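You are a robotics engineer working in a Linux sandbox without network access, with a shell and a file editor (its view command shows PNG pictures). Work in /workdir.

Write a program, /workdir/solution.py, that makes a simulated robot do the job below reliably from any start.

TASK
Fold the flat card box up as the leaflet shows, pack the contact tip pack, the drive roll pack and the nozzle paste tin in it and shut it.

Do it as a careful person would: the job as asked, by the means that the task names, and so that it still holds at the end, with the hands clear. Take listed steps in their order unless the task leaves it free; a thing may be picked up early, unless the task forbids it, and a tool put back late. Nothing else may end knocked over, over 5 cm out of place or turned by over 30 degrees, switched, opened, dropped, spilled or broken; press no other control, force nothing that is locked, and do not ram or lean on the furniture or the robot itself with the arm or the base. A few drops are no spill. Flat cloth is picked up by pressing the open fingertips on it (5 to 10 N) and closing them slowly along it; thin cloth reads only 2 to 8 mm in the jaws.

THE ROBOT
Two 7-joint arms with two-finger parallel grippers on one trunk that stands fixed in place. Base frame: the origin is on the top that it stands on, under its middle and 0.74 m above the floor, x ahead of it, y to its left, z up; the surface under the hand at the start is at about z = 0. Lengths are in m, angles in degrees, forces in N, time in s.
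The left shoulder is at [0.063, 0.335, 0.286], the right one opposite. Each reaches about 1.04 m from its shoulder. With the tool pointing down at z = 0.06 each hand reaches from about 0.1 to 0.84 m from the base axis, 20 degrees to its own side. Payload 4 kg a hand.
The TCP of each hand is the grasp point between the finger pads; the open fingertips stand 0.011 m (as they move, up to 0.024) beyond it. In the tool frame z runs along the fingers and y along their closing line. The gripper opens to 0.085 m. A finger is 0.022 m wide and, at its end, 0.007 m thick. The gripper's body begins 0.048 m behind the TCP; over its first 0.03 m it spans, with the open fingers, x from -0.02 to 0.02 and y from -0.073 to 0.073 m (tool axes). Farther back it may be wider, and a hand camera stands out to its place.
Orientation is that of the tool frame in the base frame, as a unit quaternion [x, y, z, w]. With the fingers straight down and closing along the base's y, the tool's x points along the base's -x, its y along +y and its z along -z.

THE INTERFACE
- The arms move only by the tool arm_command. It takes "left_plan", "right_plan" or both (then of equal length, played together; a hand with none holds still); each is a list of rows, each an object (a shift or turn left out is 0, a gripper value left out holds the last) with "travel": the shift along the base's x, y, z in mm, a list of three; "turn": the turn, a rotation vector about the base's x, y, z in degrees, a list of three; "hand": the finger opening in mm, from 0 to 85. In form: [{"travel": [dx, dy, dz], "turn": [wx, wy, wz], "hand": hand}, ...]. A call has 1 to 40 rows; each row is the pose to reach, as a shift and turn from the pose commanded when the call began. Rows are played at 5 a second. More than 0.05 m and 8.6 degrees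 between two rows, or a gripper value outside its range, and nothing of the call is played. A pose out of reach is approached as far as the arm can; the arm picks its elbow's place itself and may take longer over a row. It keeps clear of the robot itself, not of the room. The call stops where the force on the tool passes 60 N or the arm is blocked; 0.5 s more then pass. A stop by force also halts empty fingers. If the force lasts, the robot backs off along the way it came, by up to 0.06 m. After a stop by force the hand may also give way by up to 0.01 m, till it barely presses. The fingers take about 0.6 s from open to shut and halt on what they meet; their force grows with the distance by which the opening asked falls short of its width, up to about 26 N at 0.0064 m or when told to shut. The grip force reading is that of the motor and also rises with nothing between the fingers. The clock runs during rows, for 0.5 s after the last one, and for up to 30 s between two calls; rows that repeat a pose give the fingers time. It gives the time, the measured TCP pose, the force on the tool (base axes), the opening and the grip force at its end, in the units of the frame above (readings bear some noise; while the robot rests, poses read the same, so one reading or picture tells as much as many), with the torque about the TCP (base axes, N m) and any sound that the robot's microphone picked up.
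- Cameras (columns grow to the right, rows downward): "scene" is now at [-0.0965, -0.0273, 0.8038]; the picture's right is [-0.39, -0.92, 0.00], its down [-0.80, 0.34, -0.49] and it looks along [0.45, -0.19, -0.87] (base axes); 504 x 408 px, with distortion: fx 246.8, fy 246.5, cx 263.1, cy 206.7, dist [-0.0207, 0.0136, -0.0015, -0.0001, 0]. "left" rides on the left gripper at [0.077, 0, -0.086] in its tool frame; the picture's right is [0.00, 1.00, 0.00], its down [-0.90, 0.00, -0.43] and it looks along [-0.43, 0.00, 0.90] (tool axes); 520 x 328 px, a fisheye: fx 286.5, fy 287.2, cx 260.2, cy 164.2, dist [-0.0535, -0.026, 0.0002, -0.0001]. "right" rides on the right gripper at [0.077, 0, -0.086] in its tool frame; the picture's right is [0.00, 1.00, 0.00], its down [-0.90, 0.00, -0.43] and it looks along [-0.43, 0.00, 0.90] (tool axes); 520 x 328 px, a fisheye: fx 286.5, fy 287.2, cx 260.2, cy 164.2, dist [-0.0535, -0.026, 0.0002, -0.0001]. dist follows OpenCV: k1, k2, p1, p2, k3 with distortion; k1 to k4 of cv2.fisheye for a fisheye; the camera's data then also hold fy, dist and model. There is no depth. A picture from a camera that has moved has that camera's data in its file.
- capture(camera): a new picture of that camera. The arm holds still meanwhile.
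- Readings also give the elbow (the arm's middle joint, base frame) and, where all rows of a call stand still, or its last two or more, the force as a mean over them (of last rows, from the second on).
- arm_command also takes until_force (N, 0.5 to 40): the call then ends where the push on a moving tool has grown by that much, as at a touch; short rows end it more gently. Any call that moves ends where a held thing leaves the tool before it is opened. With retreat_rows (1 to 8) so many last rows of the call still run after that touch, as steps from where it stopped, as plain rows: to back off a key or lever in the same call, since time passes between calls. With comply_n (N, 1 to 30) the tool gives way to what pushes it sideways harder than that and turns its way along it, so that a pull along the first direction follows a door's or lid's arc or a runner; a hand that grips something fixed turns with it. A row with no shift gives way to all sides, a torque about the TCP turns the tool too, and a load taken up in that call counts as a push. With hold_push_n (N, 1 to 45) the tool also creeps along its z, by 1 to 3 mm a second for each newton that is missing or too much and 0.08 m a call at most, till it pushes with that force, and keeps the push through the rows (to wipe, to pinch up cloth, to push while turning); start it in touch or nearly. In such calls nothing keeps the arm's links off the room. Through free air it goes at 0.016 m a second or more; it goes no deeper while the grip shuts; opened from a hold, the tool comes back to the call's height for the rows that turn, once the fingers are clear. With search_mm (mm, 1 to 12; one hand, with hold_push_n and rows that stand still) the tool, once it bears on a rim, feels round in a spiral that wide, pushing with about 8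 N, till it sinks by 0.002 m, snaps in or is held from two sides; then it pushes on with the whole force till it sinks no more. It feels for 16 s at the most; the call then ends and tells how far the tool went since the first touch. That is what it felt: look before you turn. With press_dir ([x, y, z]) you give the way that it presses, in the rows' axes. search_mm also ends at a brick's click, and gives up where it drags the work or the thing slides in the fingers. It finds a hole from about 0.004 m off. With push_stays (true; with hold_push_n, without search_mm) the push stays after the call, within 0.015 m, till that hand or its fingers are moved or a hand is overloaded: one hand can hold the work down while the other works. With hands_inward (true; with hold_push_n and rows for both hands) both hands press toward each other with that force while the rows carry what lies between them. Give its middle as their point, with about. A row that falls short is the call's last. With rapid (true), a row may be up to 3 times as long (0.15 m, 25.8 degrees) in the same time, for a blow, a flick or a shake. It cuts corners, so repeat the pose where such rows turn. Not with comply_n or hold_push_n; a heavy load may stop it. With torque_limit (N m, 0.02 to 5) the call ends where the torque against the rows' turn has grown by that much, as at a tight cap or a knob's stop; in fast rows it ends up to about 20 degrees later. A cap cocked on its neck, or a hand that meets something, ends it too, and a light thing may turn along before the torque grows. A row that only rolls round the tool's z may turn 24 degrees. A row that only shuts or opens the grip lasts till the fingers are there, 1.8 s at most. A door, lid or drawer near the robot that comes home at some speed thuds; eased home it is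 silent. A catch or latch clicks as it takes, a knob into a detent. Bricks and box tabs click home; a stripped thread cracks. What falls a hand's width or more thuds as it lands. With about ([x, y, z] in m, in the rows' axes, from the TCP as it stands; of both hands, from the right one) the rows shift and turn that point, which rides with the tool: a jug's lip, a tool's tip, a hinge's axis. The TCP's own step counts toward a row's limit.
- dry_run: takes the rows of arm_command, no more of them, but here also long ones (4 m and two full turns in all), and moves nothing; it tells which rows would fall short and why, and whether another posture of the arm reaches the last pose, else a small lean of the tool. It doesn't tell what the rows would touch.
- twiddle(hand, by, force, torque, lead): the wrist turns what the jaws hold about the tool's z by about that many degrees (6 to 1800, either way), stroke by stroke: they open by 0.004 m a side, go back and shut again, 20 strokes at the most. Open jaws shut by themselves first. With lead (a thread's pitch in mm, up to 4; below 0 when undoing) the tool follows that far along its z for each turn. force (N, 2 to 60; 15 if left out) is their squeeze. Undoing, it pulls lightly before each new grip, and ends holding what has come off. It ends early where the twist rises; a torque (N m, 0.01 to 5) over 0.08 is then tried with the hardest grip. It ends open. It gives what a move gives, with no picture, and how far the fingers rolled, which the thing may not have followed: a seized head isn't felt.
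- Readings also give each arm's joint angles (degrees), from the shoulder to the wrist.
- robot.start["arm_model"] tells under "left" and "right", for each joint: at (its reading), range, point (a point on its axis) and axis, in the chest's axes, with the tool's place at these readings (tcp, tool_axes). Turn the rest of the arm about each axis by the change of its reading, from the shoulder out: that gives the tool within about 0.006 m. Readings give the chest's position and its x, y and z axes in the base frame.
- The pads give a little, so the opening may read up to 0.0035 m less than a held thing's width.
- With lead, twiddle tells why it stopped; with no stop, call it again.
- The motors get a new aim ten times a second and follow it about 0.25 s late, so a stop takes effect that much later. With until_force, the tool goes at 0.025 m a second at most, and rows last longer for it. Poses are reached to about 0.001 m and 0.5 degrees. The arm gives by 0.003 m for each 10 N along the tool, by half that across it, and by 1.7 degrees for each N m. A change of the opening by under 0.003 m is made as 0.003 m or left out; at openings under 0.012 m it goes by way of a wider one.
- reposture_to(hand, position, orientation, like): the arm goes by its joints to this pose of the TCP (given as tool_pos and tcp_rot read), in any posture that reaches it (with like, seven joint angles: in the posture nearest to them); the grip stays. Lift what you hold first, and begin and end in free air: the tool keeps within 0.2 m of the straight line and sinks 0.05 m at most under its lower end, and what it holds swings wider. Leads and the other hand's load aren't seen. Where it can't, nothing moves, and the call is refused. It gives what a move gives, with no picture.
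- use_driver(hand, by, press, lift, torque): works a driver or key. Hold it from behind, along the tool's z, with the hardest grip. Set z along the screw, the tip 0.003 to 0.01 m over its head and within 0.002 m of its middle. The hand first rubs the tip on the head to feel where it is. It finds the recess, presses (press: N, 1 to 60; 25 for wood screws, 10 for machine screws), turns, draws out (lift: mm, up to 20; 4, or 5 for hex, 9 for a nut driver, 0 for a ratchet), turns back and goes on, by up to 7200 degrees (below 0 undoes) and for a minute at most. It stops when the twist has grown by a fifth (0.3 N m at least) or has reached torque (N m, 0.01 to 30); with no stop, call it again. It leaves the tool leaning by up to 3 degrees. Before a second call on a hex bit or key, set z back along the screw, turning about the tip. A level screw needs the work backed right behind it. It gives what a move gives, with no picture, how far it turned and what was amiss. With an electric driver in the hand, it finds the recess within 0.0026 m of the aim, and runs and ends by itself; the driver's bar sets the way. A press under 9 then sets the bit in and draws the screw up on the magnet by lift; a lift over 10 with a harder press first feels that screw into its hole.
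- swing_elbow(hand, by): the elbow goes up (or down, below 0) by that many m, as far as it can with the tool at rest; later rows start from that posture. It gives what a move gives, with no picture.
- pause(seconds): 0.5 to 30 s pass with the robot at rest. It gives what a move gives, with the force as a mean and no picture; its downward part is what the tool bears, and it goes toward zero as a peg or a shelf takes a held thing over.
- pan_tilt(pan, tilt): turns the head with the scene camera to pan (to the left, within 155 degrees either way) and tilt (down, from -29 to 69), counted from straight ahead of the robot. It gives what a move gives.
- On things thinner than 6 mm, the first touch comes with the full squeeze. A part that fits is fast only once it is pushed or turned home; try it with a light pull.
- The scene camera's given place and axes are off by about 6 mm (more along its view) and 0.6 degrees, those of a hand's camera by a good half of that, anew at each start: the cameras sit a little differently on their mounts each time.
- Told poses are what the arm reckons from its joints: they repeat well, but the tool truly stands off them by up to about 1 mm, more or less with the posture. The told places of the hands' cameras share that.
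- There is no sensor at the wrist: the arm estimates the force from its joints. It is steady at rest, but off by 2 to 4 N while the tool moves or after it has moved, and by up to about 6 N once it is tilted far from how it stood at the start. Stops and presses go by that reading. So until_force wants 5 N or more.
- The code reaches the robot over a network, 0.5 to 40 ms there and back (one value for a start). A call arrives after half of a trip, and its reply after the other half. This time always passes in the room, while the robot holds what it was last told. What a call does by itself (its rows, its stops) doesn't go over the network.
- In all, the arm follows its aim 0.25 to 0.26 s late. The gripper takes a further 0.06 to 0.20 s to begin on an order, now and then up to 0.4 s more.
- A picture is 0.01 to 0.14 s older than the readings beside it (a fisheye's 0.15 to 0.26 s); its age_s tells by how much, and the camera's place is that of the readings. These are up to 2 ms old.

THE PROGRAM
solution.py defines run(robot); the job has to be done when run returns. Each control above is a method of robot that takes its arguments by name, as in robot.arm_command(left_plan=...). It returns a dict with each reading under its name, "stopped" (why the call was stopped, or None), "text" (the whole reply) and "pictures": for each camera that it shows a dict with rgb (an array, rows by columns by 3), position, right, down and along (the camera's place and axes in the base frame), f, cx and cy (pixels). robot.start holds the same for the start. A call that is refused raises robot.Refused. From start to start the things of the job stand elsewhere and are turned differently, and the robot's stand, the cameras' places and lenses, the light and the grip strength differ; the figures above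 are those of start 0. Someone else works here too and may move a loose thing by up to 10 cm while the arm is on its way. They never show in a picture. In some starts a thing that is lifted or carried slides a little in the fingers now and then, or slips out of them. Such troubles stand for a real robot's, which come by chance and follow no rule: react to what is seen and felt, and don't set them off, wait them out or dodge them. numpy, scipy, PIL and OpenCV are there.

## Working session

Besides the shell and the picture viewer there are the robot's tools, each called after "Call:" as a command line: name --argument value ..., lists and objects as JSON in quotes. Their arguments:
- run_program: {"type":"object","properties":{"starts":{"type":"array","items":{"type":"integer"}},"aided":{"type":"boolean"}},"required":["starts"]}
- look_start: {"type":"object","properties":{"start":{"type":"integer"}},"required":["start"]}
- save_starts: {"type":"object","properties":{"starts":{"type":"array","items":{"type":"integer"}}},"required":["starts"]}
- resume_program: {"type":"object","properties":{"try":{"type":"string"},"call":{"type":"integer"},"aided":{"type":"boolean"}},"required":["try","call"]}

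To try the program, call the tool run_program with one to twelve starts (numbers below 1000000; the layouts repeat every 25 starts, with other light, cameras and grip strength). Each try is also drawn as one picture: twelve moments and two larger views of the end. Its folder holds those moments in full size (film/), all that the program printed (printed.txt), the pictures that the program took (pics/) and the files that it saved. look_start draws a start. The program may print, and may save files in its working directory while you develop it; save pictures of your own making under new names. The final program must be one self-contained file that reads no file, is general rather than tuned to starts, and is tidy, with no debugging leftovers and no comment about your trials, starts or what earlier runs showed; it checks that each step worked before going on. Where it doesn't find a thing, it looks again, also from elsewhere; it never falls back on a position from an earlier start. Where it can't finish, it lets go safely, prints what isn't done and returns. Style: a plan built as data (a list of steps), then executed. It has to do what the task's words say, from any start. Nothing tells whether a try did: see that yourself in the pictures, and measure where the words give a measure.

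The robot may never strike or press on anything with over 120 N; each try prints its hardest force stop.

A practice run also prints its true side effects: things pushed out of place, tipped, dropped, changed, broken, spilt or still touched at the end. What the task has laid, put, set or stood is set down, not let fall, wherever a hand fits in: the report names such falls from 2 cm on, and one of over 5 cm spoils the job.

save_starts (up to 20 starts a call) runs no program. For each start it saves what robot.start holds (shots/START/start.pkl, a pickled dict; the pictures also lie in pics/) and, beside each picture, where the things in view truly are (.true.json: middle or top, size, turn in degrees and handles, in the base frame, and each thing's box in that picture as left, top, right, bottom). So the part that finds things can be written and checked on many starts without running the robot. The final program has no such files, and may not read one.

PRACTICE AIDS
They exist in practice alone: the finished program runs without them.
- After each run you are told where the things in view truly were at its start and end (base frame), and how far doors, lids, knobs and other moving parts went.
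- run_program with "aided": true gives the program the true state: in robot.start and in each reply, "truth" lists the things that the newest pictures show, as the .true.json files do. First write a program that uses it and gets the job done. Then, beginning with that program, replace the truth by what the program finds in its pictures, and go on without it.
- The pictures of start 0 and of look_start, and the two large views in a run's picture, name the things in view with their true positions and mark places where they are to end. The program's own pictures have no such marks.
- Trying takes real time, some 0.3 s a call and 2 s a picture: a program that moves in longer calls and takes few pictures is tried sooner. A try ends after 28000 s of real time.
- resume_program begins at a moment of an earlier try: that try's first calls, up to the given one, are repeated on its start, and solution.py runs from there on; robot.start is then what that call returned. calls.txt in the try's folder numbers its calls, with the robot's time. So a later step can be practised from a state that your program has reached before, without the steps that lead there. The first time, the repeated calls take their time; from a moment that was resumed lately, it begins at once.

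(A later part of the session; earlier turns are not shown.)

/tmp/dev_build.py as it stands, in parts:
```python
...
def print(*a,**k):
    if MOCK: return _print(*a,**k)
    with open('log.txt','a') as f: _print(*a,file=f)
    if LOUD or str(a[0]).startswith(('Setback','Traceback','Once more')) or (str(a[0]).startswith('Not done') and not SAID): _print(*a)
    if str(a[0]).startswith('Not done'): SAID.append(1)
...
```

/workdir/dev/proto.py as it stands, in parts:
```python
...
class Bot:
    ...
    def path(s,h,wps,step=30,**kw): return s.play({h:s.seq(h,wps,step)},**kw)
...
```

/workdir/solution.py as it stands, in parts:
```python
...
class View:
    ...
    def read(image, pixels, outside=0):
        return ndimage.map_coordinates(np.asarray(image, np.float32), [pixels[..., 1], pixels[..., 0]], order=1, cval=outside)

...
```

```bash
cd /workdir && cat runs/103_start84005/calls.txt | sed -n 880,1010p | cut -c1-200 | tr '\n' ';'; echo; ls runs/103_start84005/pics | grep png | sort -n | sed -n 1,400p | tr '\n' ' '
```

```text
880 1354.6 s arm_command;881 1355.8 s pan_tilt;882 1356.8 s pause;883 1356.8 s capture;884 1356.8 s capture;885 1358.0 s reposture_to;886 1361.3 s reposture_to;887 1362.0 s arm_command;888 1363.2 s pan_tilt;889 1364.2 s pause;890 1364.2 s capture;891 1364.2 s capture;892 1367.4 s reposture_to;893 1370.5 s reposture_to;894 1372.7 s reposture_to;895 1374.7 s reposture_to;896 1376.7 s reposture_to;897 1379.4 s reposture_to;898 1381.4 s reposture_to;899 1386.0 s reposture_to;900 1390.7 s reposture_to;901 1391.3 s arm_command;902 1393.1 s pan_tilt;903 1394.1 s pause;904 1394.1 s capture;905 1394.1 s capture;906 1398.6 s reposture_to;907 1401.0 s reposture_to;908 1401.7 s arm_command;909 1403.6 s pan_tilt;910 1404.6 s pause;911 1404.6 s capture;912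 1404.6 s capture;913 1409.1 s reposture_to;914 1413.4 s reposture_to;915 1414.1 s arm_command;916 1415.5 s pan_tilt;917 1416.5 s pause;918 1416.5 s capture;919 1416.5 s capture;920 1420.6 s reposture_to;921 1424.6 s reposture_to;922 1425.3 s arm_command;923 1426.5 s pan_tilt;924 1427.5 s pause;925 1427.5 s capture;926 1427.6 s capture;927 1431.3 s reposture_to;928 1432.0 s arm_command;929 1433.2 s pan_tilt;930 1434.2 s pause;931 1434.2 s capture;932 1434.2 s capture;933 1437.4 s reposture_to;934 1440.4 s reposture_to;935 1442.4 s reposture_to;936 1444.4 s reposture_to;937 1445.1 s arm_command;938 1446.7 s pan_tilt;939 1447.7 s pause;940 1447.7 s capture;941 1447.7 s capture;942 1449.5 s reposture_to;943 1453.1 s reposture_to;944 1455.8 s pan_tilt;945 1456.8 s pause;946 1456.8 s capture;947 1458.7 s pan_tilt;948 1459.7 s pause;949 1459.7 s capture;950 1461.5 s pan_tilt;951 1462.5 s pause;952 1462.5 s capture;953 1464.4 s pan_tilt;954 1465.4 s pause;955 1465.4 s capture;956 1467.3 s pan_tilt;957 1468.3 s pause;958 1468.3 s capture;959 1472.7 s reposture_to;960 1474.6 s reposture_to;961 1480.3 s reposture_to;962 1482.6 s reposture_to;963 1486.5 s reposture_to;964 1492.5 s arm_command;965 1495.8 s reposture_to;966 1498.2 s reposture_to;967 1501.0 s reposture_to;968 1503.7 s reposture_to;969 1504.4 s arm_command;970 1507.5 s pan_tilt;971 1508.5 s pause;972 1508.5 s capture;973 1508.5 s capture;974 1511.0 s reposture_to;975 1514.2 s reposture_to;976 1516.3 s reposture_to;977 1518.6 s reposture_to;978 1521.1 s reposture_to;979 1524.2 s reposture_to;980 1525.7 s arm_command;981 1526.9 s pan_tilt;982 1527.9 s pause;983 1527.9 s capture;984 1528.0 s capture;985 1529.0 s reposture_to;986 1531.0 s reposture_to;987 1531.8 s arm_command;988 1532.8 s pan_tilt;989 1533.8 s pause;990 1533.8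 s capture;991 1533.8 s capture;992 1535.9 s reposture_to;993 1536.6 s arm_command;994 1537.8 s pan_tilt;995 1538.8 s pause;996 1538.8 s capture;997 1538.8 s capture;998 1542.3 s reposture_to;999 1547.8 s reposture_to;1000 1551.3 s reposture_to;1001 1553.6 s reposture_to;1002 1556.3 s reposture_to;1003 1561.4 s reposture_to;1004 1564.0 s reposture_to;1005 1564.7 s arm_command;1006 1566.4 s pan_tilt;1007 1567.4 s pause;1008 1567.4 s capture;1009 1567.5 s capture;1010 1572.0 s reposture_to;
000_left.png 000_right.png 000_scene.png 003_scene.png 006_scene.png 009_scene.png 012_scene.png 015_scene.png 023_left.png 024_scene.png 030_left.png 031_scene.png 039_right.png 040_scene.png 047_right.png 048_scene.png 057_left.png 058_right.png 059_scene.png 078_left.png 079_right.png 080_scene.png 094_left.png 095_right.png 096_scene.png 102_right.png 103_scene.png 111_right.png 112_scene.png 121_left.png 122_right.png 123_scene.png 140_left.png 141_right.png 142_scene.png 159_left.png 160_right.png 161_scene.png 172_left.png 173_right.png 174_scene.png 178_left.png 179_right.png 180_scene.png 185_left.png 186_right.png 187_scene.png 199_left.png 200_right.png 201_scene.png 214_left.png 215_right.png 216_scene.png 229_left.png 230_right.png 231_scene.png 236_left.png 237_right.png 238_scene.png 246_left.png 247_right.png 248_scene.png 260_left.png 261_right.png 262_scene.png 267_right.png 268_scene.png 275_right.png 276_scene.png 282_left.png 283_right.png 284_scene.png 296_left.png 297_right.png 298_scene.png 307_left.png 308_right.png 309_scene.png 326_left.png 327_right.png 328_scene.png 347_left.png 348_right.png 349_scene.png 356_right.png 357_scene.png 364_right.png 365_scene.png 372_left.png 373_right.png 374_scene.png 390_left.png 391_right.png 392_scene.png 401_left.png 402_right.png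 403_scene.png 408_left.png 409_right.png 410_scene.png 420_left.png 421_right.png 422_scene.png 431_left.png 432_right.png 433_scene.png 449_left.png 450_right.png 451_scene.png 461_left.png 462_right.png 463_scene.png 472_left.png 473_right.png 474_scene.png 484_left.png 485_right.png 486_scene.png 493_left.png 494_scene.png 501_left.png 502_scene.png 509_left.png 510_right.png 511_scene.png 528_left.png 529_right.png 530_scene.png 541_left.png 542_right.png 543_scene.png 551_right.png 552_scene.png 564_right.png 565_scene.png 571_left.png 572_right.png 573_scene.png 575_left.png 576_right.png 577_scene.png 582_right.png 583_scene.png 590_right.png 591_scene.png 596_right.png 597_scene.png 605_right.png 606_scene.png 612_left.png 613_right.png 614_scene.png 616_left.png 617_right.png 618_scene.png 623_right.png 624_scene.png 632_right.png 633_scene.png 637_scene.png 640_scene.png 643_scene.png 646_scene.png 649_scene.png 654_left.png 655_scene.png 663_right.png 664_scene.png 671_right.png 672_scene.png 678_left.png 679_scene.png 685_right.png 686_scene.png 692_right.png 693_scene.png 701_left.png 702_scene.png 707_right.png 708_scene.png 717_right.png 718_scene.png 727_scene.png 730_scene.png 733_scene.png 736_scene.png 739_scene.png 744_right.png 745_scene.png 752_right.png 753_scene.png 759_right.png 760_scene.png 773_left.png 774_scene.png 780_right.png 781_scene.png 787_right.png 788_scene.png 794_right.png 795_scene.png 802_scene.png 805_scene.png 808_scene.png 811_scene.png 814_scene.png 819_right.png 820_scene.png 827_right.png 828_scene.png 834_right.png 835_scene.png 840_left.png 841_scene.png 847_right.png 848_scene.png 854_right.png 855_scene.png 867_left.png 868_scene.png 873_right.png 874_scene.png 879_right.png 880_scene.png 885_scene.png 888_scene.png 891_scene.png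 894_scene.png 897_scene.png 902_right.png 903_scene.png 911_right.png 912_scene.png 918_right.png 919_scene.png 932_left.png 933_scene.png 939_right.png 940_scene.png 946_right.png 947_scene.png 953_right.png 954_scene.png 959_right.png 960_scene.png 968_right.png 969_scene.png 974_scene.png 977_scene.png 980_scene.png 983_scene.png 986_scene.png 1001_left.png 1002_scene.png 1012_right.png 1013_scene.png 1019_right.png 1020_scene.png 1025_left.png 1026_scene.png 1037_left.png 1038_scene.png 1044_right.png 1045_scene.png 1051_right.png 1052_scene.png 1058_right.png 1059_scene.png 1064_right.png 1065_scene.png 1073_scene.png 1076_scene.png 1079_scene.png 1082_scene.png 1085_scene.png 1098_left.png 1099_scene.png 1106_right.png 1107_scene.png 1114_right.png 1115_scene.png 1126_left.png 1127_scene.png 1133_right.png 1134_scene.png 1140_right.png 1141_scene.png 1147_right.png 1148_scene.png 1155_right.png 1156_scene.png 1164_right.png 1165_scene.png 1170_scene.png 1173_scene.png 1176_scene.png 1179_scene.png 1182_scene.png 1197_left.png 1198_scene.png 1206_right.png 1207_scene.png 1214_right.png 1215_scene.png 1221_left.png 1222_scene.png 1228_right.png 1229_scene.png 1235_right.png 1236_scene.png 1242_right.png 1243_scene.png 1249_right.png 1250_scene.png 1260_right.png 1261_scene.png 1269_scene.png 1272_scene.png 1275_scene.png 1278_scene.png 1281_scene.png 1288_right.png 1289_scene.png 1295_right.png 1296_scene.png 1302_right.png 1303_scene.png 1311_right.png 1312_scene.png 1325_left.png 1326_scene.png 1337_left.png 1338_scene.png 1344_right.png 1345_scene.png 1351_right.png 1352_scene.png 1359_right.png 1360_scene.png 1367_scene.png 1370_scene.png 1373_scene.png 1376_scene.png 1379_scene.png 1386_left.png 1387_scene.png 1399_right.png 1400_scene.png 1406_right.png 1407_scene.png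 1416_right.png 1417_scene.png 1428_left.png 1429_scene.png 1435_right.png 1436_scene.png 1442_right.png 1443_scene.png 1456_left.png 1457_scene.png 1463_left.png 1464_scene.png 
```

View /workdir/runs/103_start84005/film.png

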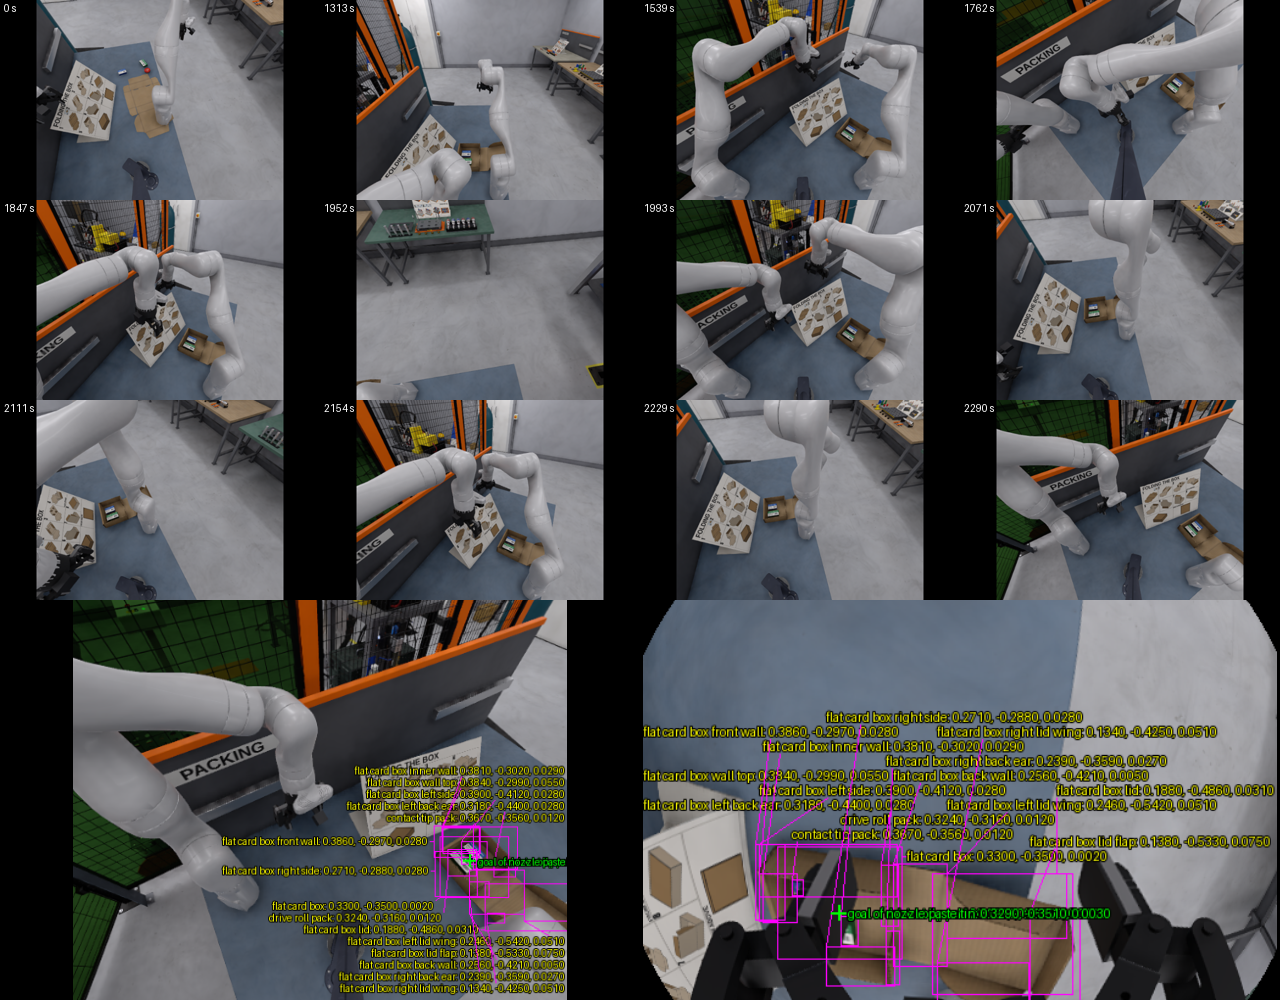

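```bash
cd /workdir && sed -n 585,645p runs/103_start84005/calls.txt | tr '\n' ';'; python3 - <<'E'
from PIL import Image, ImageDraw
import glob,os
d='runs/103_start84005/pics/'
names=['590_right','596_right','605_right','606_scene','612_left','613_right','616_left','617_right','618_scene','623_right','624_scene','632_right']
W,H=520,408
im=Image.new('RGB',(W*3,H*4))
for i,n in enumerate(names):
    p=Image.open(d+n+'.png'); ImageDraw.Draw(p).text((5,5),n,fill='red'); im.paste(p,((i%3)*W,(i//3)*H))
im.save('pics/s84005.png')
E
```

```text
585 901.1 s capture;586 901.2 s capture;587 901.2 s capture;588 902.4 s pause;589 902.4 s capture;590 902.4 s capture;591 902.4 s capture;592 905.4 s reposture_to;593 906.5 s arm_command;594 907.6 s pan_tilt;595 908.6 s pause;596 908.6 s capture;597 908.6 s capture;598 909.8 s arm_command;599 911.5 s arm_command;600 913.1 s arm_command;601 914.3 s arm_command;602 916.6 s reposture_to;603 917.9 s arm_command;604 918.9 s pause;605 918.9 s capture;606 918.9 s capture;607 921.4 s reposture_to;608 923.5 s pan_tilt;609 924.5 s pause;610 924.5 s capture;611 926.4 s pan_tilt;612 927.4 s pause;613 927.4 s capture;614 929.2 s pan_tilt;615 930.2 s pause;616 930.3 s capture;617 932.1 s pan_tilt;618 933.1 s pause;619 933.1 s capture;620 935.0 s pan_tilt;621 936.0 s pause;622 936.0 s capture;623 942.8 s reposture_to;624 944.1 s arm_command;625 947.2 s pan_tilt;626 948.2 s pause;627 948.2 s capture;628 948.2 s capture;629 950.5 s reposture_to;630 953.8 s reposture_to;631 955.8 s reposture_to;632 957.3 s reposture_to;633 958.0 s arm_command;634 959.2 s pan_tilt;635 960.2 s pause;636 960.2 s capture;637 960.3 s capture;638 962.1 s reposture_to;639 963.1 s reposture_to;640 966.4 s reposture_to;641 967.1 s arm_command;642 968.3 s pan_tilt;643 969.3 s pause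;644 969.3 s capture;645 969.3 s capture;
```

View /workdir/pics/s84005.png

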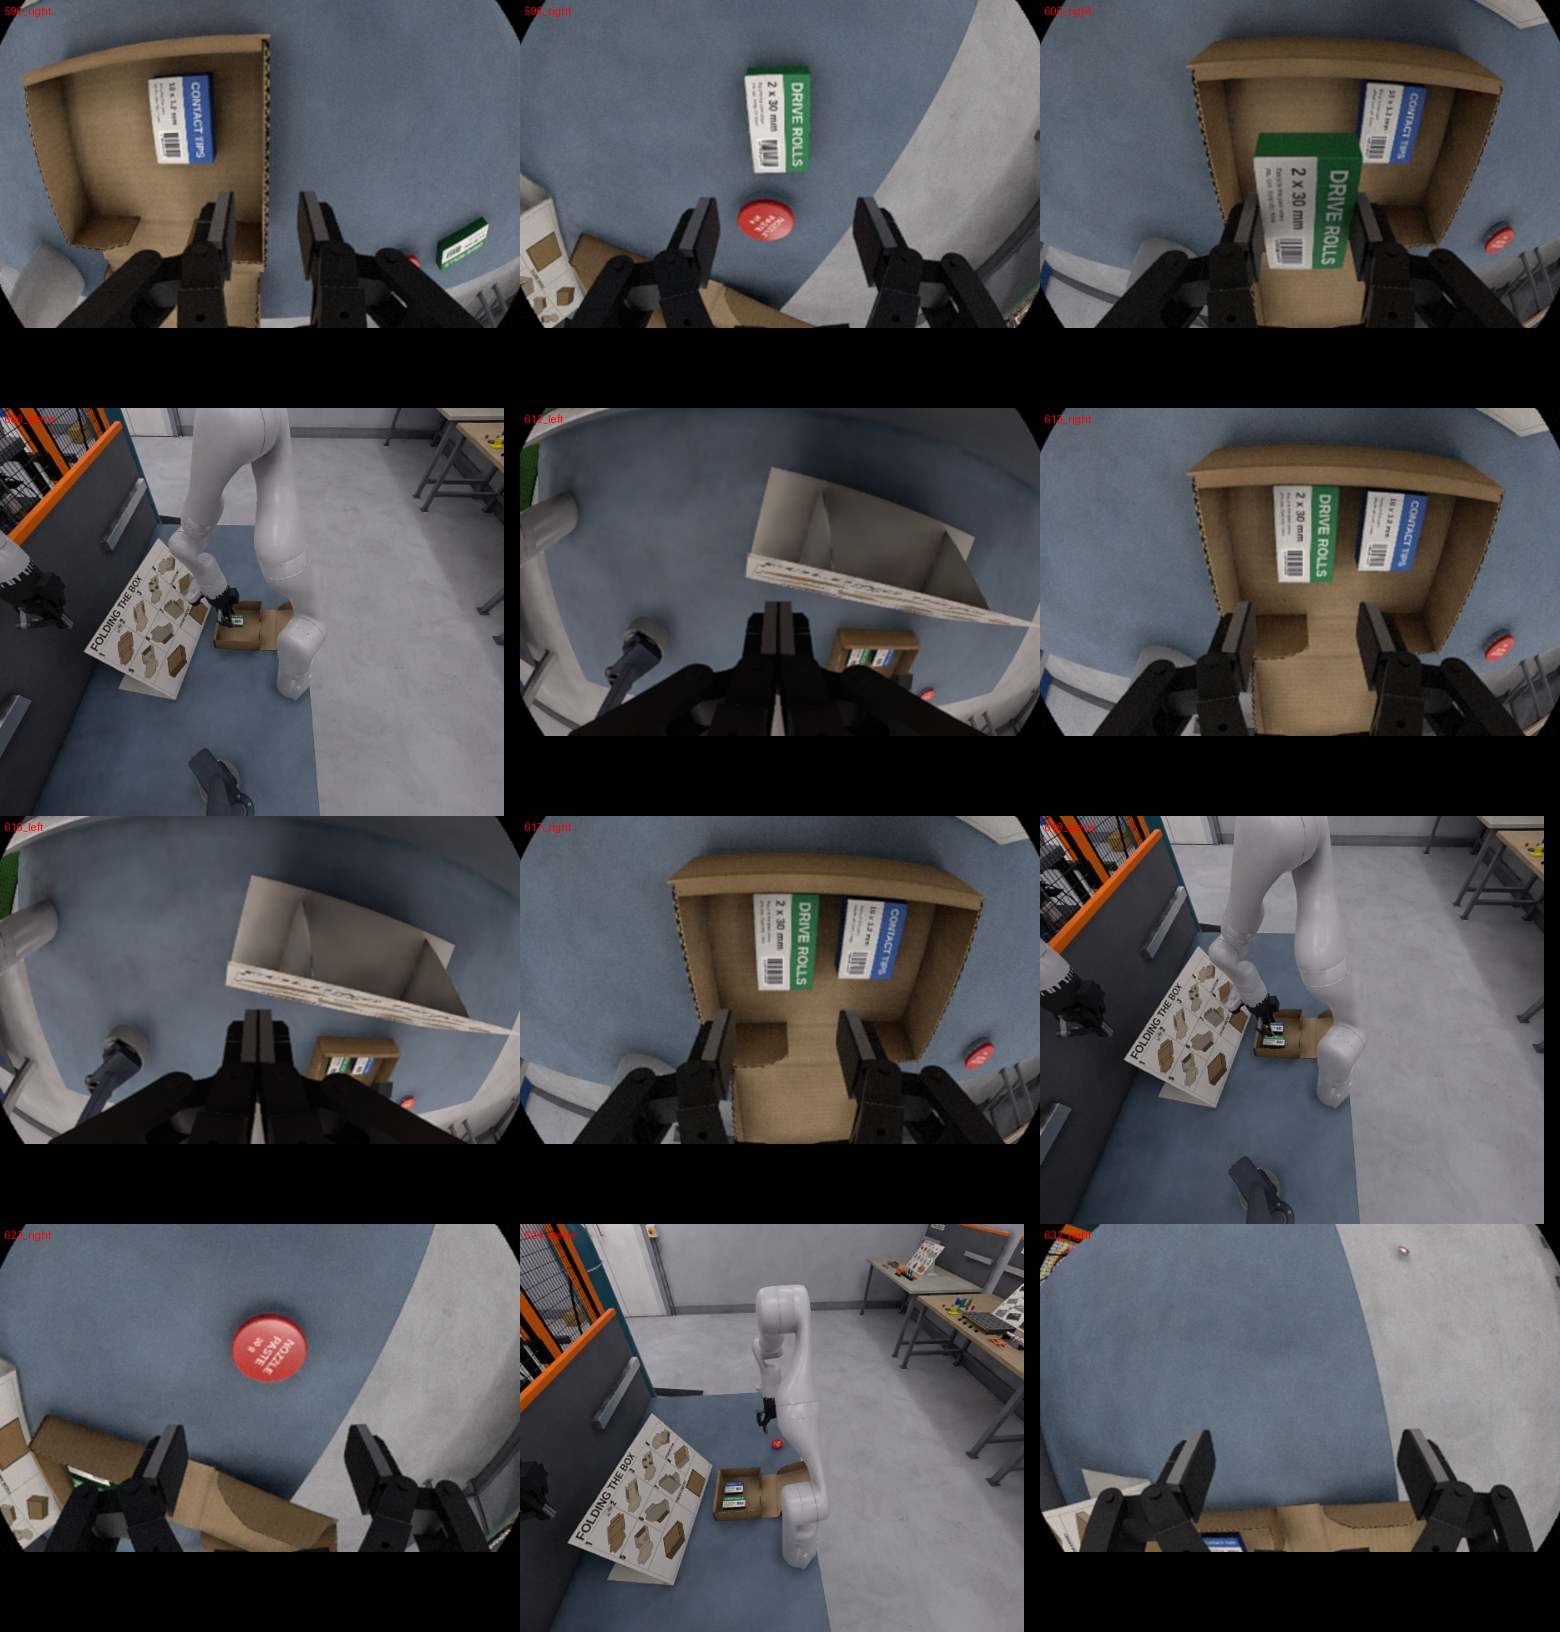

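```bash
cd /workdir; cmp solution.py final_v4.py && echo same; python3 -m pyflakes solution.py 2>/dev/null | head; grep -n -i -E "open\(|pickle|truth|\blog\(|save_state|debug|trial|TODO|earlier|\brun [0-9]|start [0-9]|import " solution.py; echo; grep -n "print(" solution.py; echo; awk 'length>125' solution.py | wc -l; sed -n 1,60p solution.py
```

```text
same
7:import re
8:from contextlib import suppress
9:from dataclasses import dataclass, field, replace
10:from functools import cached_property
11:from itertools import compress, product
13:import cv2
14:import numpy as np
15:from scipy import linalg, ndimage, optimize
16:from scipy.spatial.transform import Rotation
915:        red, green, blue = np.moveaxis(np.log(cv2.GaussianBlur(self.rgb, (0, 0), 0.7) + 2), -1, 0)
1250:    trials = np.arange(low, high + 1, 3.)
1251:    trials = trials[np.abs(trials - angles[name]) <= reach]
1252:    scores = ndimage.gaussian_filter1d([agreement(views, box, {**angles, name: angle}) for angle in trials], 0.6, mode="nearest")
1253:    chances = scores - CLEAR_LEAD * np.minimum(np.abs(trials - angles[name]) / 15, 1)
1254:    off = np.abs(trials - trials[chances.argmax()])
1255:    return (np.average(trials[off < 7], weights=np.exp((chances[off < 7] - chances.max()) / 3)),
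1408:    def trial(self, views, box, expected, shift, creases):
1409:        """A fit that begins with a search over the whole range of the creases, given with their earlier angles."""
1418:    def trials(self, views, boxes, shifts):
1423:            yield [self.trial(views, box, expected, shift, creases) for box in boxes]
1426:            yield [self.trial(views, box, angles, 4, {name: angles[name] for name in doubtful}) for box, angles in rough]
1431:        for trials in self.trials(views, boxes, shifts):
1432:            fits += trials
1433:            fit, leads = max(fits, key=lambda trial: trial[0].match - 0.003 * len(trial[1]))
1944:        """Takes a hand to where its camera looks down on the point, turned away from an earlier view; gives the way."""

2403:                print(f"Done: {step}")
2411:                    print(f"Once more: {step}")
2414:            print(f"Setback: {trouble}")
2426:            print(f"Not done: {step}")

42
"""Fold a flat mailer box, pack three spares in it and shut it.

Lengths are in mm and angles in degrees. A pose is a 4x4 matrix; that of a hand has its origin
at the tip of the shut fingers. The box frame lies under the middle of the box's floor, with y
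toward the lid.
"""
import re
from contextlib import suppress
from dataclasses import dataclass, field, replace
from functools import cached_property
from itertools import compress, product

import cv2
import numpy as np
from scipy import linalg, ndimage, optimize
from scipy.spatial.transform import Rotation

X, Y, Z = np.eye(3)
HANDS = ("left", "right")
OTHER = {"left": "right", "right": "left"}


class Trouble(Exception):
    """A step did not go as it should."""


class OutOfReach(Trouble):
    """The robot would not go all the way."""


class NoRoute(Trouble):
    """No way through free air was found."""


# ---------------------------------------------------------------- geometry

def vec(*values):
    return np.array(values, float)


def norm(v):
    return np.sqrt(np.einsum("...i,...i", v, v))


def unit(v):
    return v / norm(v)[..., None]


def cos_sin(angle):
    return np.cos(np.radians(angle)), np.sin(np.radians(angle))


def turn(axis, angle):
    return cv2.Rodrigues(unit(axis) * np.radians(angle))[0]


def pose(place, axes=np.eye(3)):
    result = np.eye(4)
    result[:3, :3], result[:3, 3] = axes, place
    return result
```

```bash
cd /workdir && grep -n "#" solution.py | cut -c1-170 | head -90; for s in 77009 86023 80017 82020; do echo == $s; grep -v "^Done" runs/103_start$s/printed.txt; done
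```

```text
35:# ---------------------------------------------------------------- geometry
140:# ---------------------------------------------------------------- the arms
151:# Balls that cover the hand: x, y, distance behind the tip, radius, share of the opening added to y.
243:# ---------------------------------------------------------------- the box and the room
254:    hinge: np.ndarray    # a point of the crease, in the flat blank
255:    out: np.ndarray      # from the crease toward the free edge
336:    bench: np.ndarray = None         # its frame, with y toward the back wall
373:    tint: tuple    # weights of warmth and greenness, and the least that their sum is on its coloured parts
375:    bright_from: float = 0    # below this height it mirrors the table
389:# ---------------------------------------------------------------- choosing postures and routes
527:    # A rough hand: x, distance behind the tip and radius of its balls; the last is the wrist.
721:# ---------------------------------------------------------------- driving the robot
723:MOST_GIVE = 28     # an arm that lags its aim by much more counts as blocked
888:# ---------------------------------------------------------------- pictures
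890:TABLE_WARMTH, CARD_WARMTH = -0.235, 0.43     # log of red over blue, against neutral grey
1118:# ---------------------------------------------------------------- fitting the box to pictures
1121:CLEAR_LEAD = 3     # so many more edge points must speak for one angle than for another
1328:# ---------------------------------------------------------------- keeping track of things
1339:        self.loose = set()     # creases that have been folded and are free to swing
1340:        self.unseen = {}       # creases that have been worked and not seen since, with their angles before
1341:        self.lost = True       # whether the box has to be looked for afresh
1342:        self.handled = False   # whether it has been handled since the last look
1343:        self.last_seen = {}    # where each item was last found
1516:# ---------------------------------------------------------------- ways to work on the box
1689:# Strokes on the front wall, as (out, up, opening, lean); those that iron its top crease give the force in place of the opening.
1765:# The finger lifts the lid by its end and slides down it while it is upright. From there it drags the back wall
1766:# up first, for the wings would land on the ears if the lid came over before that.
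1868:# ---------------------------------------------------------------- getting box and hands into place
1876:        self.shape = {}      # the angles that the steps done so far are meant to leave
1877:        self.packed = {}     # the items in the box, in the box frame
1878:        # Each hand first looks at the blank from two sides, which shows how its camera sits.
2058:# ---------------------------------------------------------------- the steps
2413:        except (Trouble, ValueError) as trouble:     # the latter comes from a search with nothing to choose from
== 77009
Setback: the arm stopped in row 3 (right hand): the held thing left the tool; the commanded pose is now the measured one
Once more: pack the drive roll pack
== 86023
Setback: the arm stopped (right hand): the held thing left the tool; the commanded pose is now the measured one
Once more: set the drive roll pack aside
Setback: the arm stopped in row 3 (right hand): the held thing left the tool; the commanded pose is now the measured one
Once more: pack the contact tip pack
== 80017
Setback: the fingers did not close on the nozzle paste tin
Once more: pack the nozzle paste tin
== 82020
Setback: the drive roll pack is not where it was
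Once more: pack the drive roll pack
Setback: the box is not where it was
Once more: pack the drive roll pack
Setback: the fingers did not close on the nozzle paste tin
Once more: pack the nozzle paste tin
```

```bash
cd /workdir && python3 - <<'E'
from PIL import Image, ImageDraw
import glob,os,re,json
import numpy as np
for s in ['103_start80017','103_start82020','102_start69012']:
    fs=sorted(glob.glob(f'runs/{s}/pics/*.png'),key=lambda f:int(os.path.basename(f).split('_')[0]))
    out=[]
    for f in fs:
        if 'scene' in f: continue
        a=np.asarray(Image.open(f).convert('RGB')).astype(float)
        red=(a[...,0]>1.9*a[...,1])&(a[...,0]>1.9*a[...,2])&(a[...,0]>70)
        if red.sum()>1200: out.append((os.path.basename(f),int(red.sum())))
    print(s,out)
    print(open(f'runs/{s}/printed.txt').read().splitlines()[-7:])
E
grep -n "def watch_item" -A32 solution.py; grep -n "^class PackingJob" -A62 solution.py; sed -n 366,388p solution.py
```

```text
103_start80017 [('354_right.png', 2407), ('785_left.png', 1369), ('789_left.png', 1368), ('815_left.png', 1378), ('819_left.png', 1380), ('833_right.png', 3860), ('855_left.png', 1619), ('867_left.png', 5131), ('874_left.png', 2600), ('878_left.png', 2573)]
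["Done: fold the lid's right wing", 'Done: pack the contact tip pack', 'Done: pack the drive roll pack', 'Setback: the fingers did not close on the nozzle paste tin', 'Once more: pack the nozzle paste tin', 'Done: pack the nozzle paste tin', 'Done: shut the lid and tuck it in']
103_start82020 [('622_left.png', 1806), ('722_left.png', 3772), ('734_left.png', 1303), ('741_left.png', 3563), ('753_left.png', 6594), ('760_left.png', 3647), ('764_left.png', 3599), ('770_left.png', 1983), ('778_left.png', 1996)]
['Setback: the box is not where it was', 'Once more: pack the drive roll pack', 'Done: pack the drive roll pack', 'Setback: the fingers did not close on the nozzle paste tin', 'Once more: pack the nozzle paste tin', 'Done: pack the nozzle paste tin', 'Done: shut the lid and tuck it in']
102_start69012 [('669_right.png', 3030), ('678_right.png', 5052), ('686_right.png', 3597), ('690_right.png', 3596)]
["Done: fold the lid's flap", 'Setback: the fingers did not close on the contact tip pack', 'Once more: pack the contact tip pack', 'Done: pack the contact tip pack', 'Done: pack the drive roll pack', 'Done: pack the nozzle paste tin', 'Done: shut the lid and tuck it in']
1482:    def watch_item(self, name, hand, within):
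1483-        """How the item's place differs from what was known, as a shift and turn; it is a setback if that is much."""
1484-        before = self.scene.place_of(name)
1485-        del self.scene.items[name]
1486-        if not self.spot_item(name, before[:3, 3], [hand]):
1487-            raise Trouble(f"the {name} is no longer there")
1488-        now = self.scene.items[name]
1489-        spin = 0 if ITEMS[name].round else (yaw_of(now) - yaw_of(before) + 90) % 180 - 90
1490-        if apart(before, now)[0] > within or abs(spin) > 20:
1491-            raise Trouble(f"the {name} is not where it was")
1492-        return flat_pose(*now[:2, 3], yaw_of(before) + spin) @ np.linalg.inv(before)
1493-
1494-    def item_in_box(self, name):
1495-        """The item's frame in the box frame, if it is seen to lie in the box."""
1496-        box = self.scene.box
1497-        found = find_item(self.look(box[:3, 3], HANDS), name, apply(box, patch(*[np.arange(-64, 65, 8)] * 2, 17)))
1498-        return None if found is None else np.linalg.inv(box) @ found
1499-
1500-    def likely_places(self, name):
1501-        """Where the head saw most of the item's colour, then the middles of the parts of the bench that it did not see bare."""
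1502-        scene, spots = self.scene, bench_points(self.scene, 10, 9)
1503-        spots = spots[(scene.distance(spots) > 15) & (scene.inset(spots) > 30)]
1504-        tint = np.max([view.at(view.tints[name] * ~view.blind_pixels(), spots) for view in self.panorama], 0)
1505-        places = [spots[tint.argmax()]]
1506-        bare = np.max([view.at(-view.kind, spots) for view in self.panorama], 0)
1507-        spots = spots[(bare < 0.5) & (scene.box_distance(spots) > 20)][::2]
1508-        while len(spots) and len(places) < 9:
1509-            near = norm(spots[:, None] - spots) < 170
1510-            cluster = near[near.sum(1).argmax()]
1511-            places.append(spots[cluster].mean(0))
1512-            spots = spots[~cluster]
1513-        return places
1514-
1817:class PackingJob(Job):
1818-    """Takes an item by one of the grasps from where it lies to one of some places, given in the box frame with their costs.
1819-
1820-    The pairs of hand and grasp that have been tried are dearer."""
1821-
1822-    def __init__(self, name, places, grasps, tried, shape, scene):
1823-        item, rise, self.tried = ITEMS[name], 80 * Z, tried
1824-        self.room = replace(scene, items={other: frame for other, frame in scene.items.items() if other != name})
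1825-
1826-        def ways(frames, yaws, spare):
1827-            frames = [(frame @ flat_pose(0, 0, yaw), cost) for (frame, cost), yaw in product(frames, yaws)]
1828-            holds = {(span, lean): grasp(span, lean) for span, lean in grasps}
1829-            return [Way(np.array([shifted(frame @ hold, rise), frame @ hold]), min(item.size[span] + spare, 85),
1830-                        cost + abs(lean) / 100 + 0.1 * (1 - span), {"grasp": (span, lean), "width": item.size[span], "item": frame})
1831-                    for (frame, cost), ((span, lean), hold) in product(frames, holds.items())]
1832-
1833-        picks = [way for spare, cost in ((24, 0), (12, 0.2))
1834-                 for way in ways([(scene.place_of(name), cost)], range(0, 360, 30 if item.round else 180), spare)]
1835-        places = ways(places, (0, 180), 8)
1836-        self.picks = {hand: rate(hand, picks, np.eye(4), self.room) for hand in HANDS}
1837-        super().__init__(clear_ways(places, np.array([way.poses for way in places]), raised_blocks([shape]), -3), [], [shape],
1838-                         hands=tuple(hand for hand in HANDS if self.picks[hand]))
1839-
1840-    def choose(self, box, scene):
1841-        best, blocks = Choice(), [(box @ frame, half) for frame, half in raised_blocks([scene.angles])]
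1842-        for hand in self.hands:
1843-            picks = clear_ways(self.picks[hand], np.array([way.poses for way in self.picks[hand]]), blocks, 0)
1844-            picks = {pick.detail["grasp"]: pick for pick in picks[::-1]}
1845-            for place in rate(hand, self.works, box, self.room):
1846-                pick = picks.get(place.detail["grasp"], Way(None))
1847-                merit = min(place.merit, pick.merit + 0.4) + 0.1 * pick.merit - 0.1 * self.tried.count((hand, place.detail["grasp"]))
1848-                if merit > best.merit and pick.hand:
1849-                    best = Choice(replace(pick, detail={**pick.detail, "place": place}), None, merit)
1850-        return best
1851-
1852-
1853-def slide_by_wall(rig, hand, grip, start, goal):
1854-    rig.move(hand, shifted(start @ grip, 62 * Z), start @ grip)
1855-    rig.grip(hand, 0)
1856-    rig.move(hand, *[between(start, goal, share) @ grip for share in np.linspace(0, 1, 13)[1:]], step=15)
1857-    rig.grip(hand, 30)
1858-    rig.nudge(hand, 62 * Z)
1859-
1860-
1861-def drag_flat(rig, hand, grip, start, goal):
1862-    rig.move(hand, shifted(start @ grip, 6 * Z))
1863-    rig.bear(hand, start @ grip, -16 * Z, 12)
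1864-    rig.nudge(hand, (goal - start)[:3, 3], step=8)
1865-    rig.nudge(hand, 80 * Z)
1866-
1867-
1868-# ---------------------------------------------------------------- getting box and hands into place
1869-
1870-class Cell:
1871-    """The robot at its bench."""
1872-
1873-    def __init__(self, robot):
1874-        self.rig, self.scene = Rig(robot), Scene()
1875-        self.eyes = Eyes(self.rig, self.scene)
1876-        self.shape = {}      # the angles that the steps done so far are meant to leave
1877-        self.packed = {}     # the items in the box, in the box frame
1878-        # Each hand first looks at the blank from two sides, which shows how its camera sits.
1879-        self.first_looks = [(hand, None) for hand in HANDS]
        local = unapply(self.box, points)
        return np.min([block_distance(local, *block) for block in panel_blocks(self.angles)], 0)


@dataclass
class Item:
    size: np.ndarray
    tint: tuple    # weights of warmth and greenness, and the least that their sum is on its coloured parts
    round: bool = False
    bright_from: float = 0    # below this height it mirrors the table

    def distance(self, points, frame):
        if self.round:
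            local = unapply(frame, points)
            return np.maximum(norm(local[..., :2]) - self.size[0] / 2, local[..., 2] - self.size[2])
        return block_distance(points, frame, self.size * vec(.5, .5, 1))


ITEMS = {"contact tip pack": Item(vec(62, 42, 18), (-1, -1, 0.62)),
         "drive roll pack": Item(vec(75, 40, 18), (-0.1, 1, 0.18)),
         "nozzle paste tin": Item(vec(50, 50, 19), (0.15, -1, 0.33), True, 12)}
```

```bash
cd /workdir && ls runs/103_start80017/pics | grep png | sort -n | awk -F_ '$1>=825 && $1<=875' | tr '\n' ' '; echo; ls runs/103_start82020/pics | grep png | sort -n | awk -F_ '$1>=715 && $1<=765' | tr '\n' ' '; python3 - <<'E'
from PIL import Image, ImageDraw
import glob,os
W,H=520,328
rows=[]
for s,lo,hi in (('103_start80017',833,874),('103_start82020',722,760)):
    fs=sorted(glob.glob(f'runs/{s}/pics/*.png'),key=lambda f:int(os.path.basename(f).split('_')[0]))
    fs=[f for f in fs if 'scene' not in f and lo<=int(os.path.basename(f).split('_')[0])<=hi]
    rows.append(fs[:6])
im=Image.new('RGB',(W*3,H*4))
for r,fs in enumerate(rows):
    for i,f in enumerate(fs):
        p=Image.open(f); ImageDraw.Draw(p).text((5,5),f[14:19]+' '+os.path.basename(f),fill='yellow'); im.paste(p,((i%3)*W,(2*r+i//3)*H))
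im.save('pics/tinmiss.png')
E
```

```text
833_right.png 834_scene.png 850_left.png 851_scene.png 855_left.png 856_scene.png 867_left.png 868_scene.png 874_left.png 875_right.png 
715_right.png 716_scene.png 722_left.png 723_scene.png 734_left.png 735_scene.png 741_left.png 742_scene.png 753_left.png 754_scene.png 760_left.png 761_right.png 762_scene.png 764_left.png 765_right.png 
```

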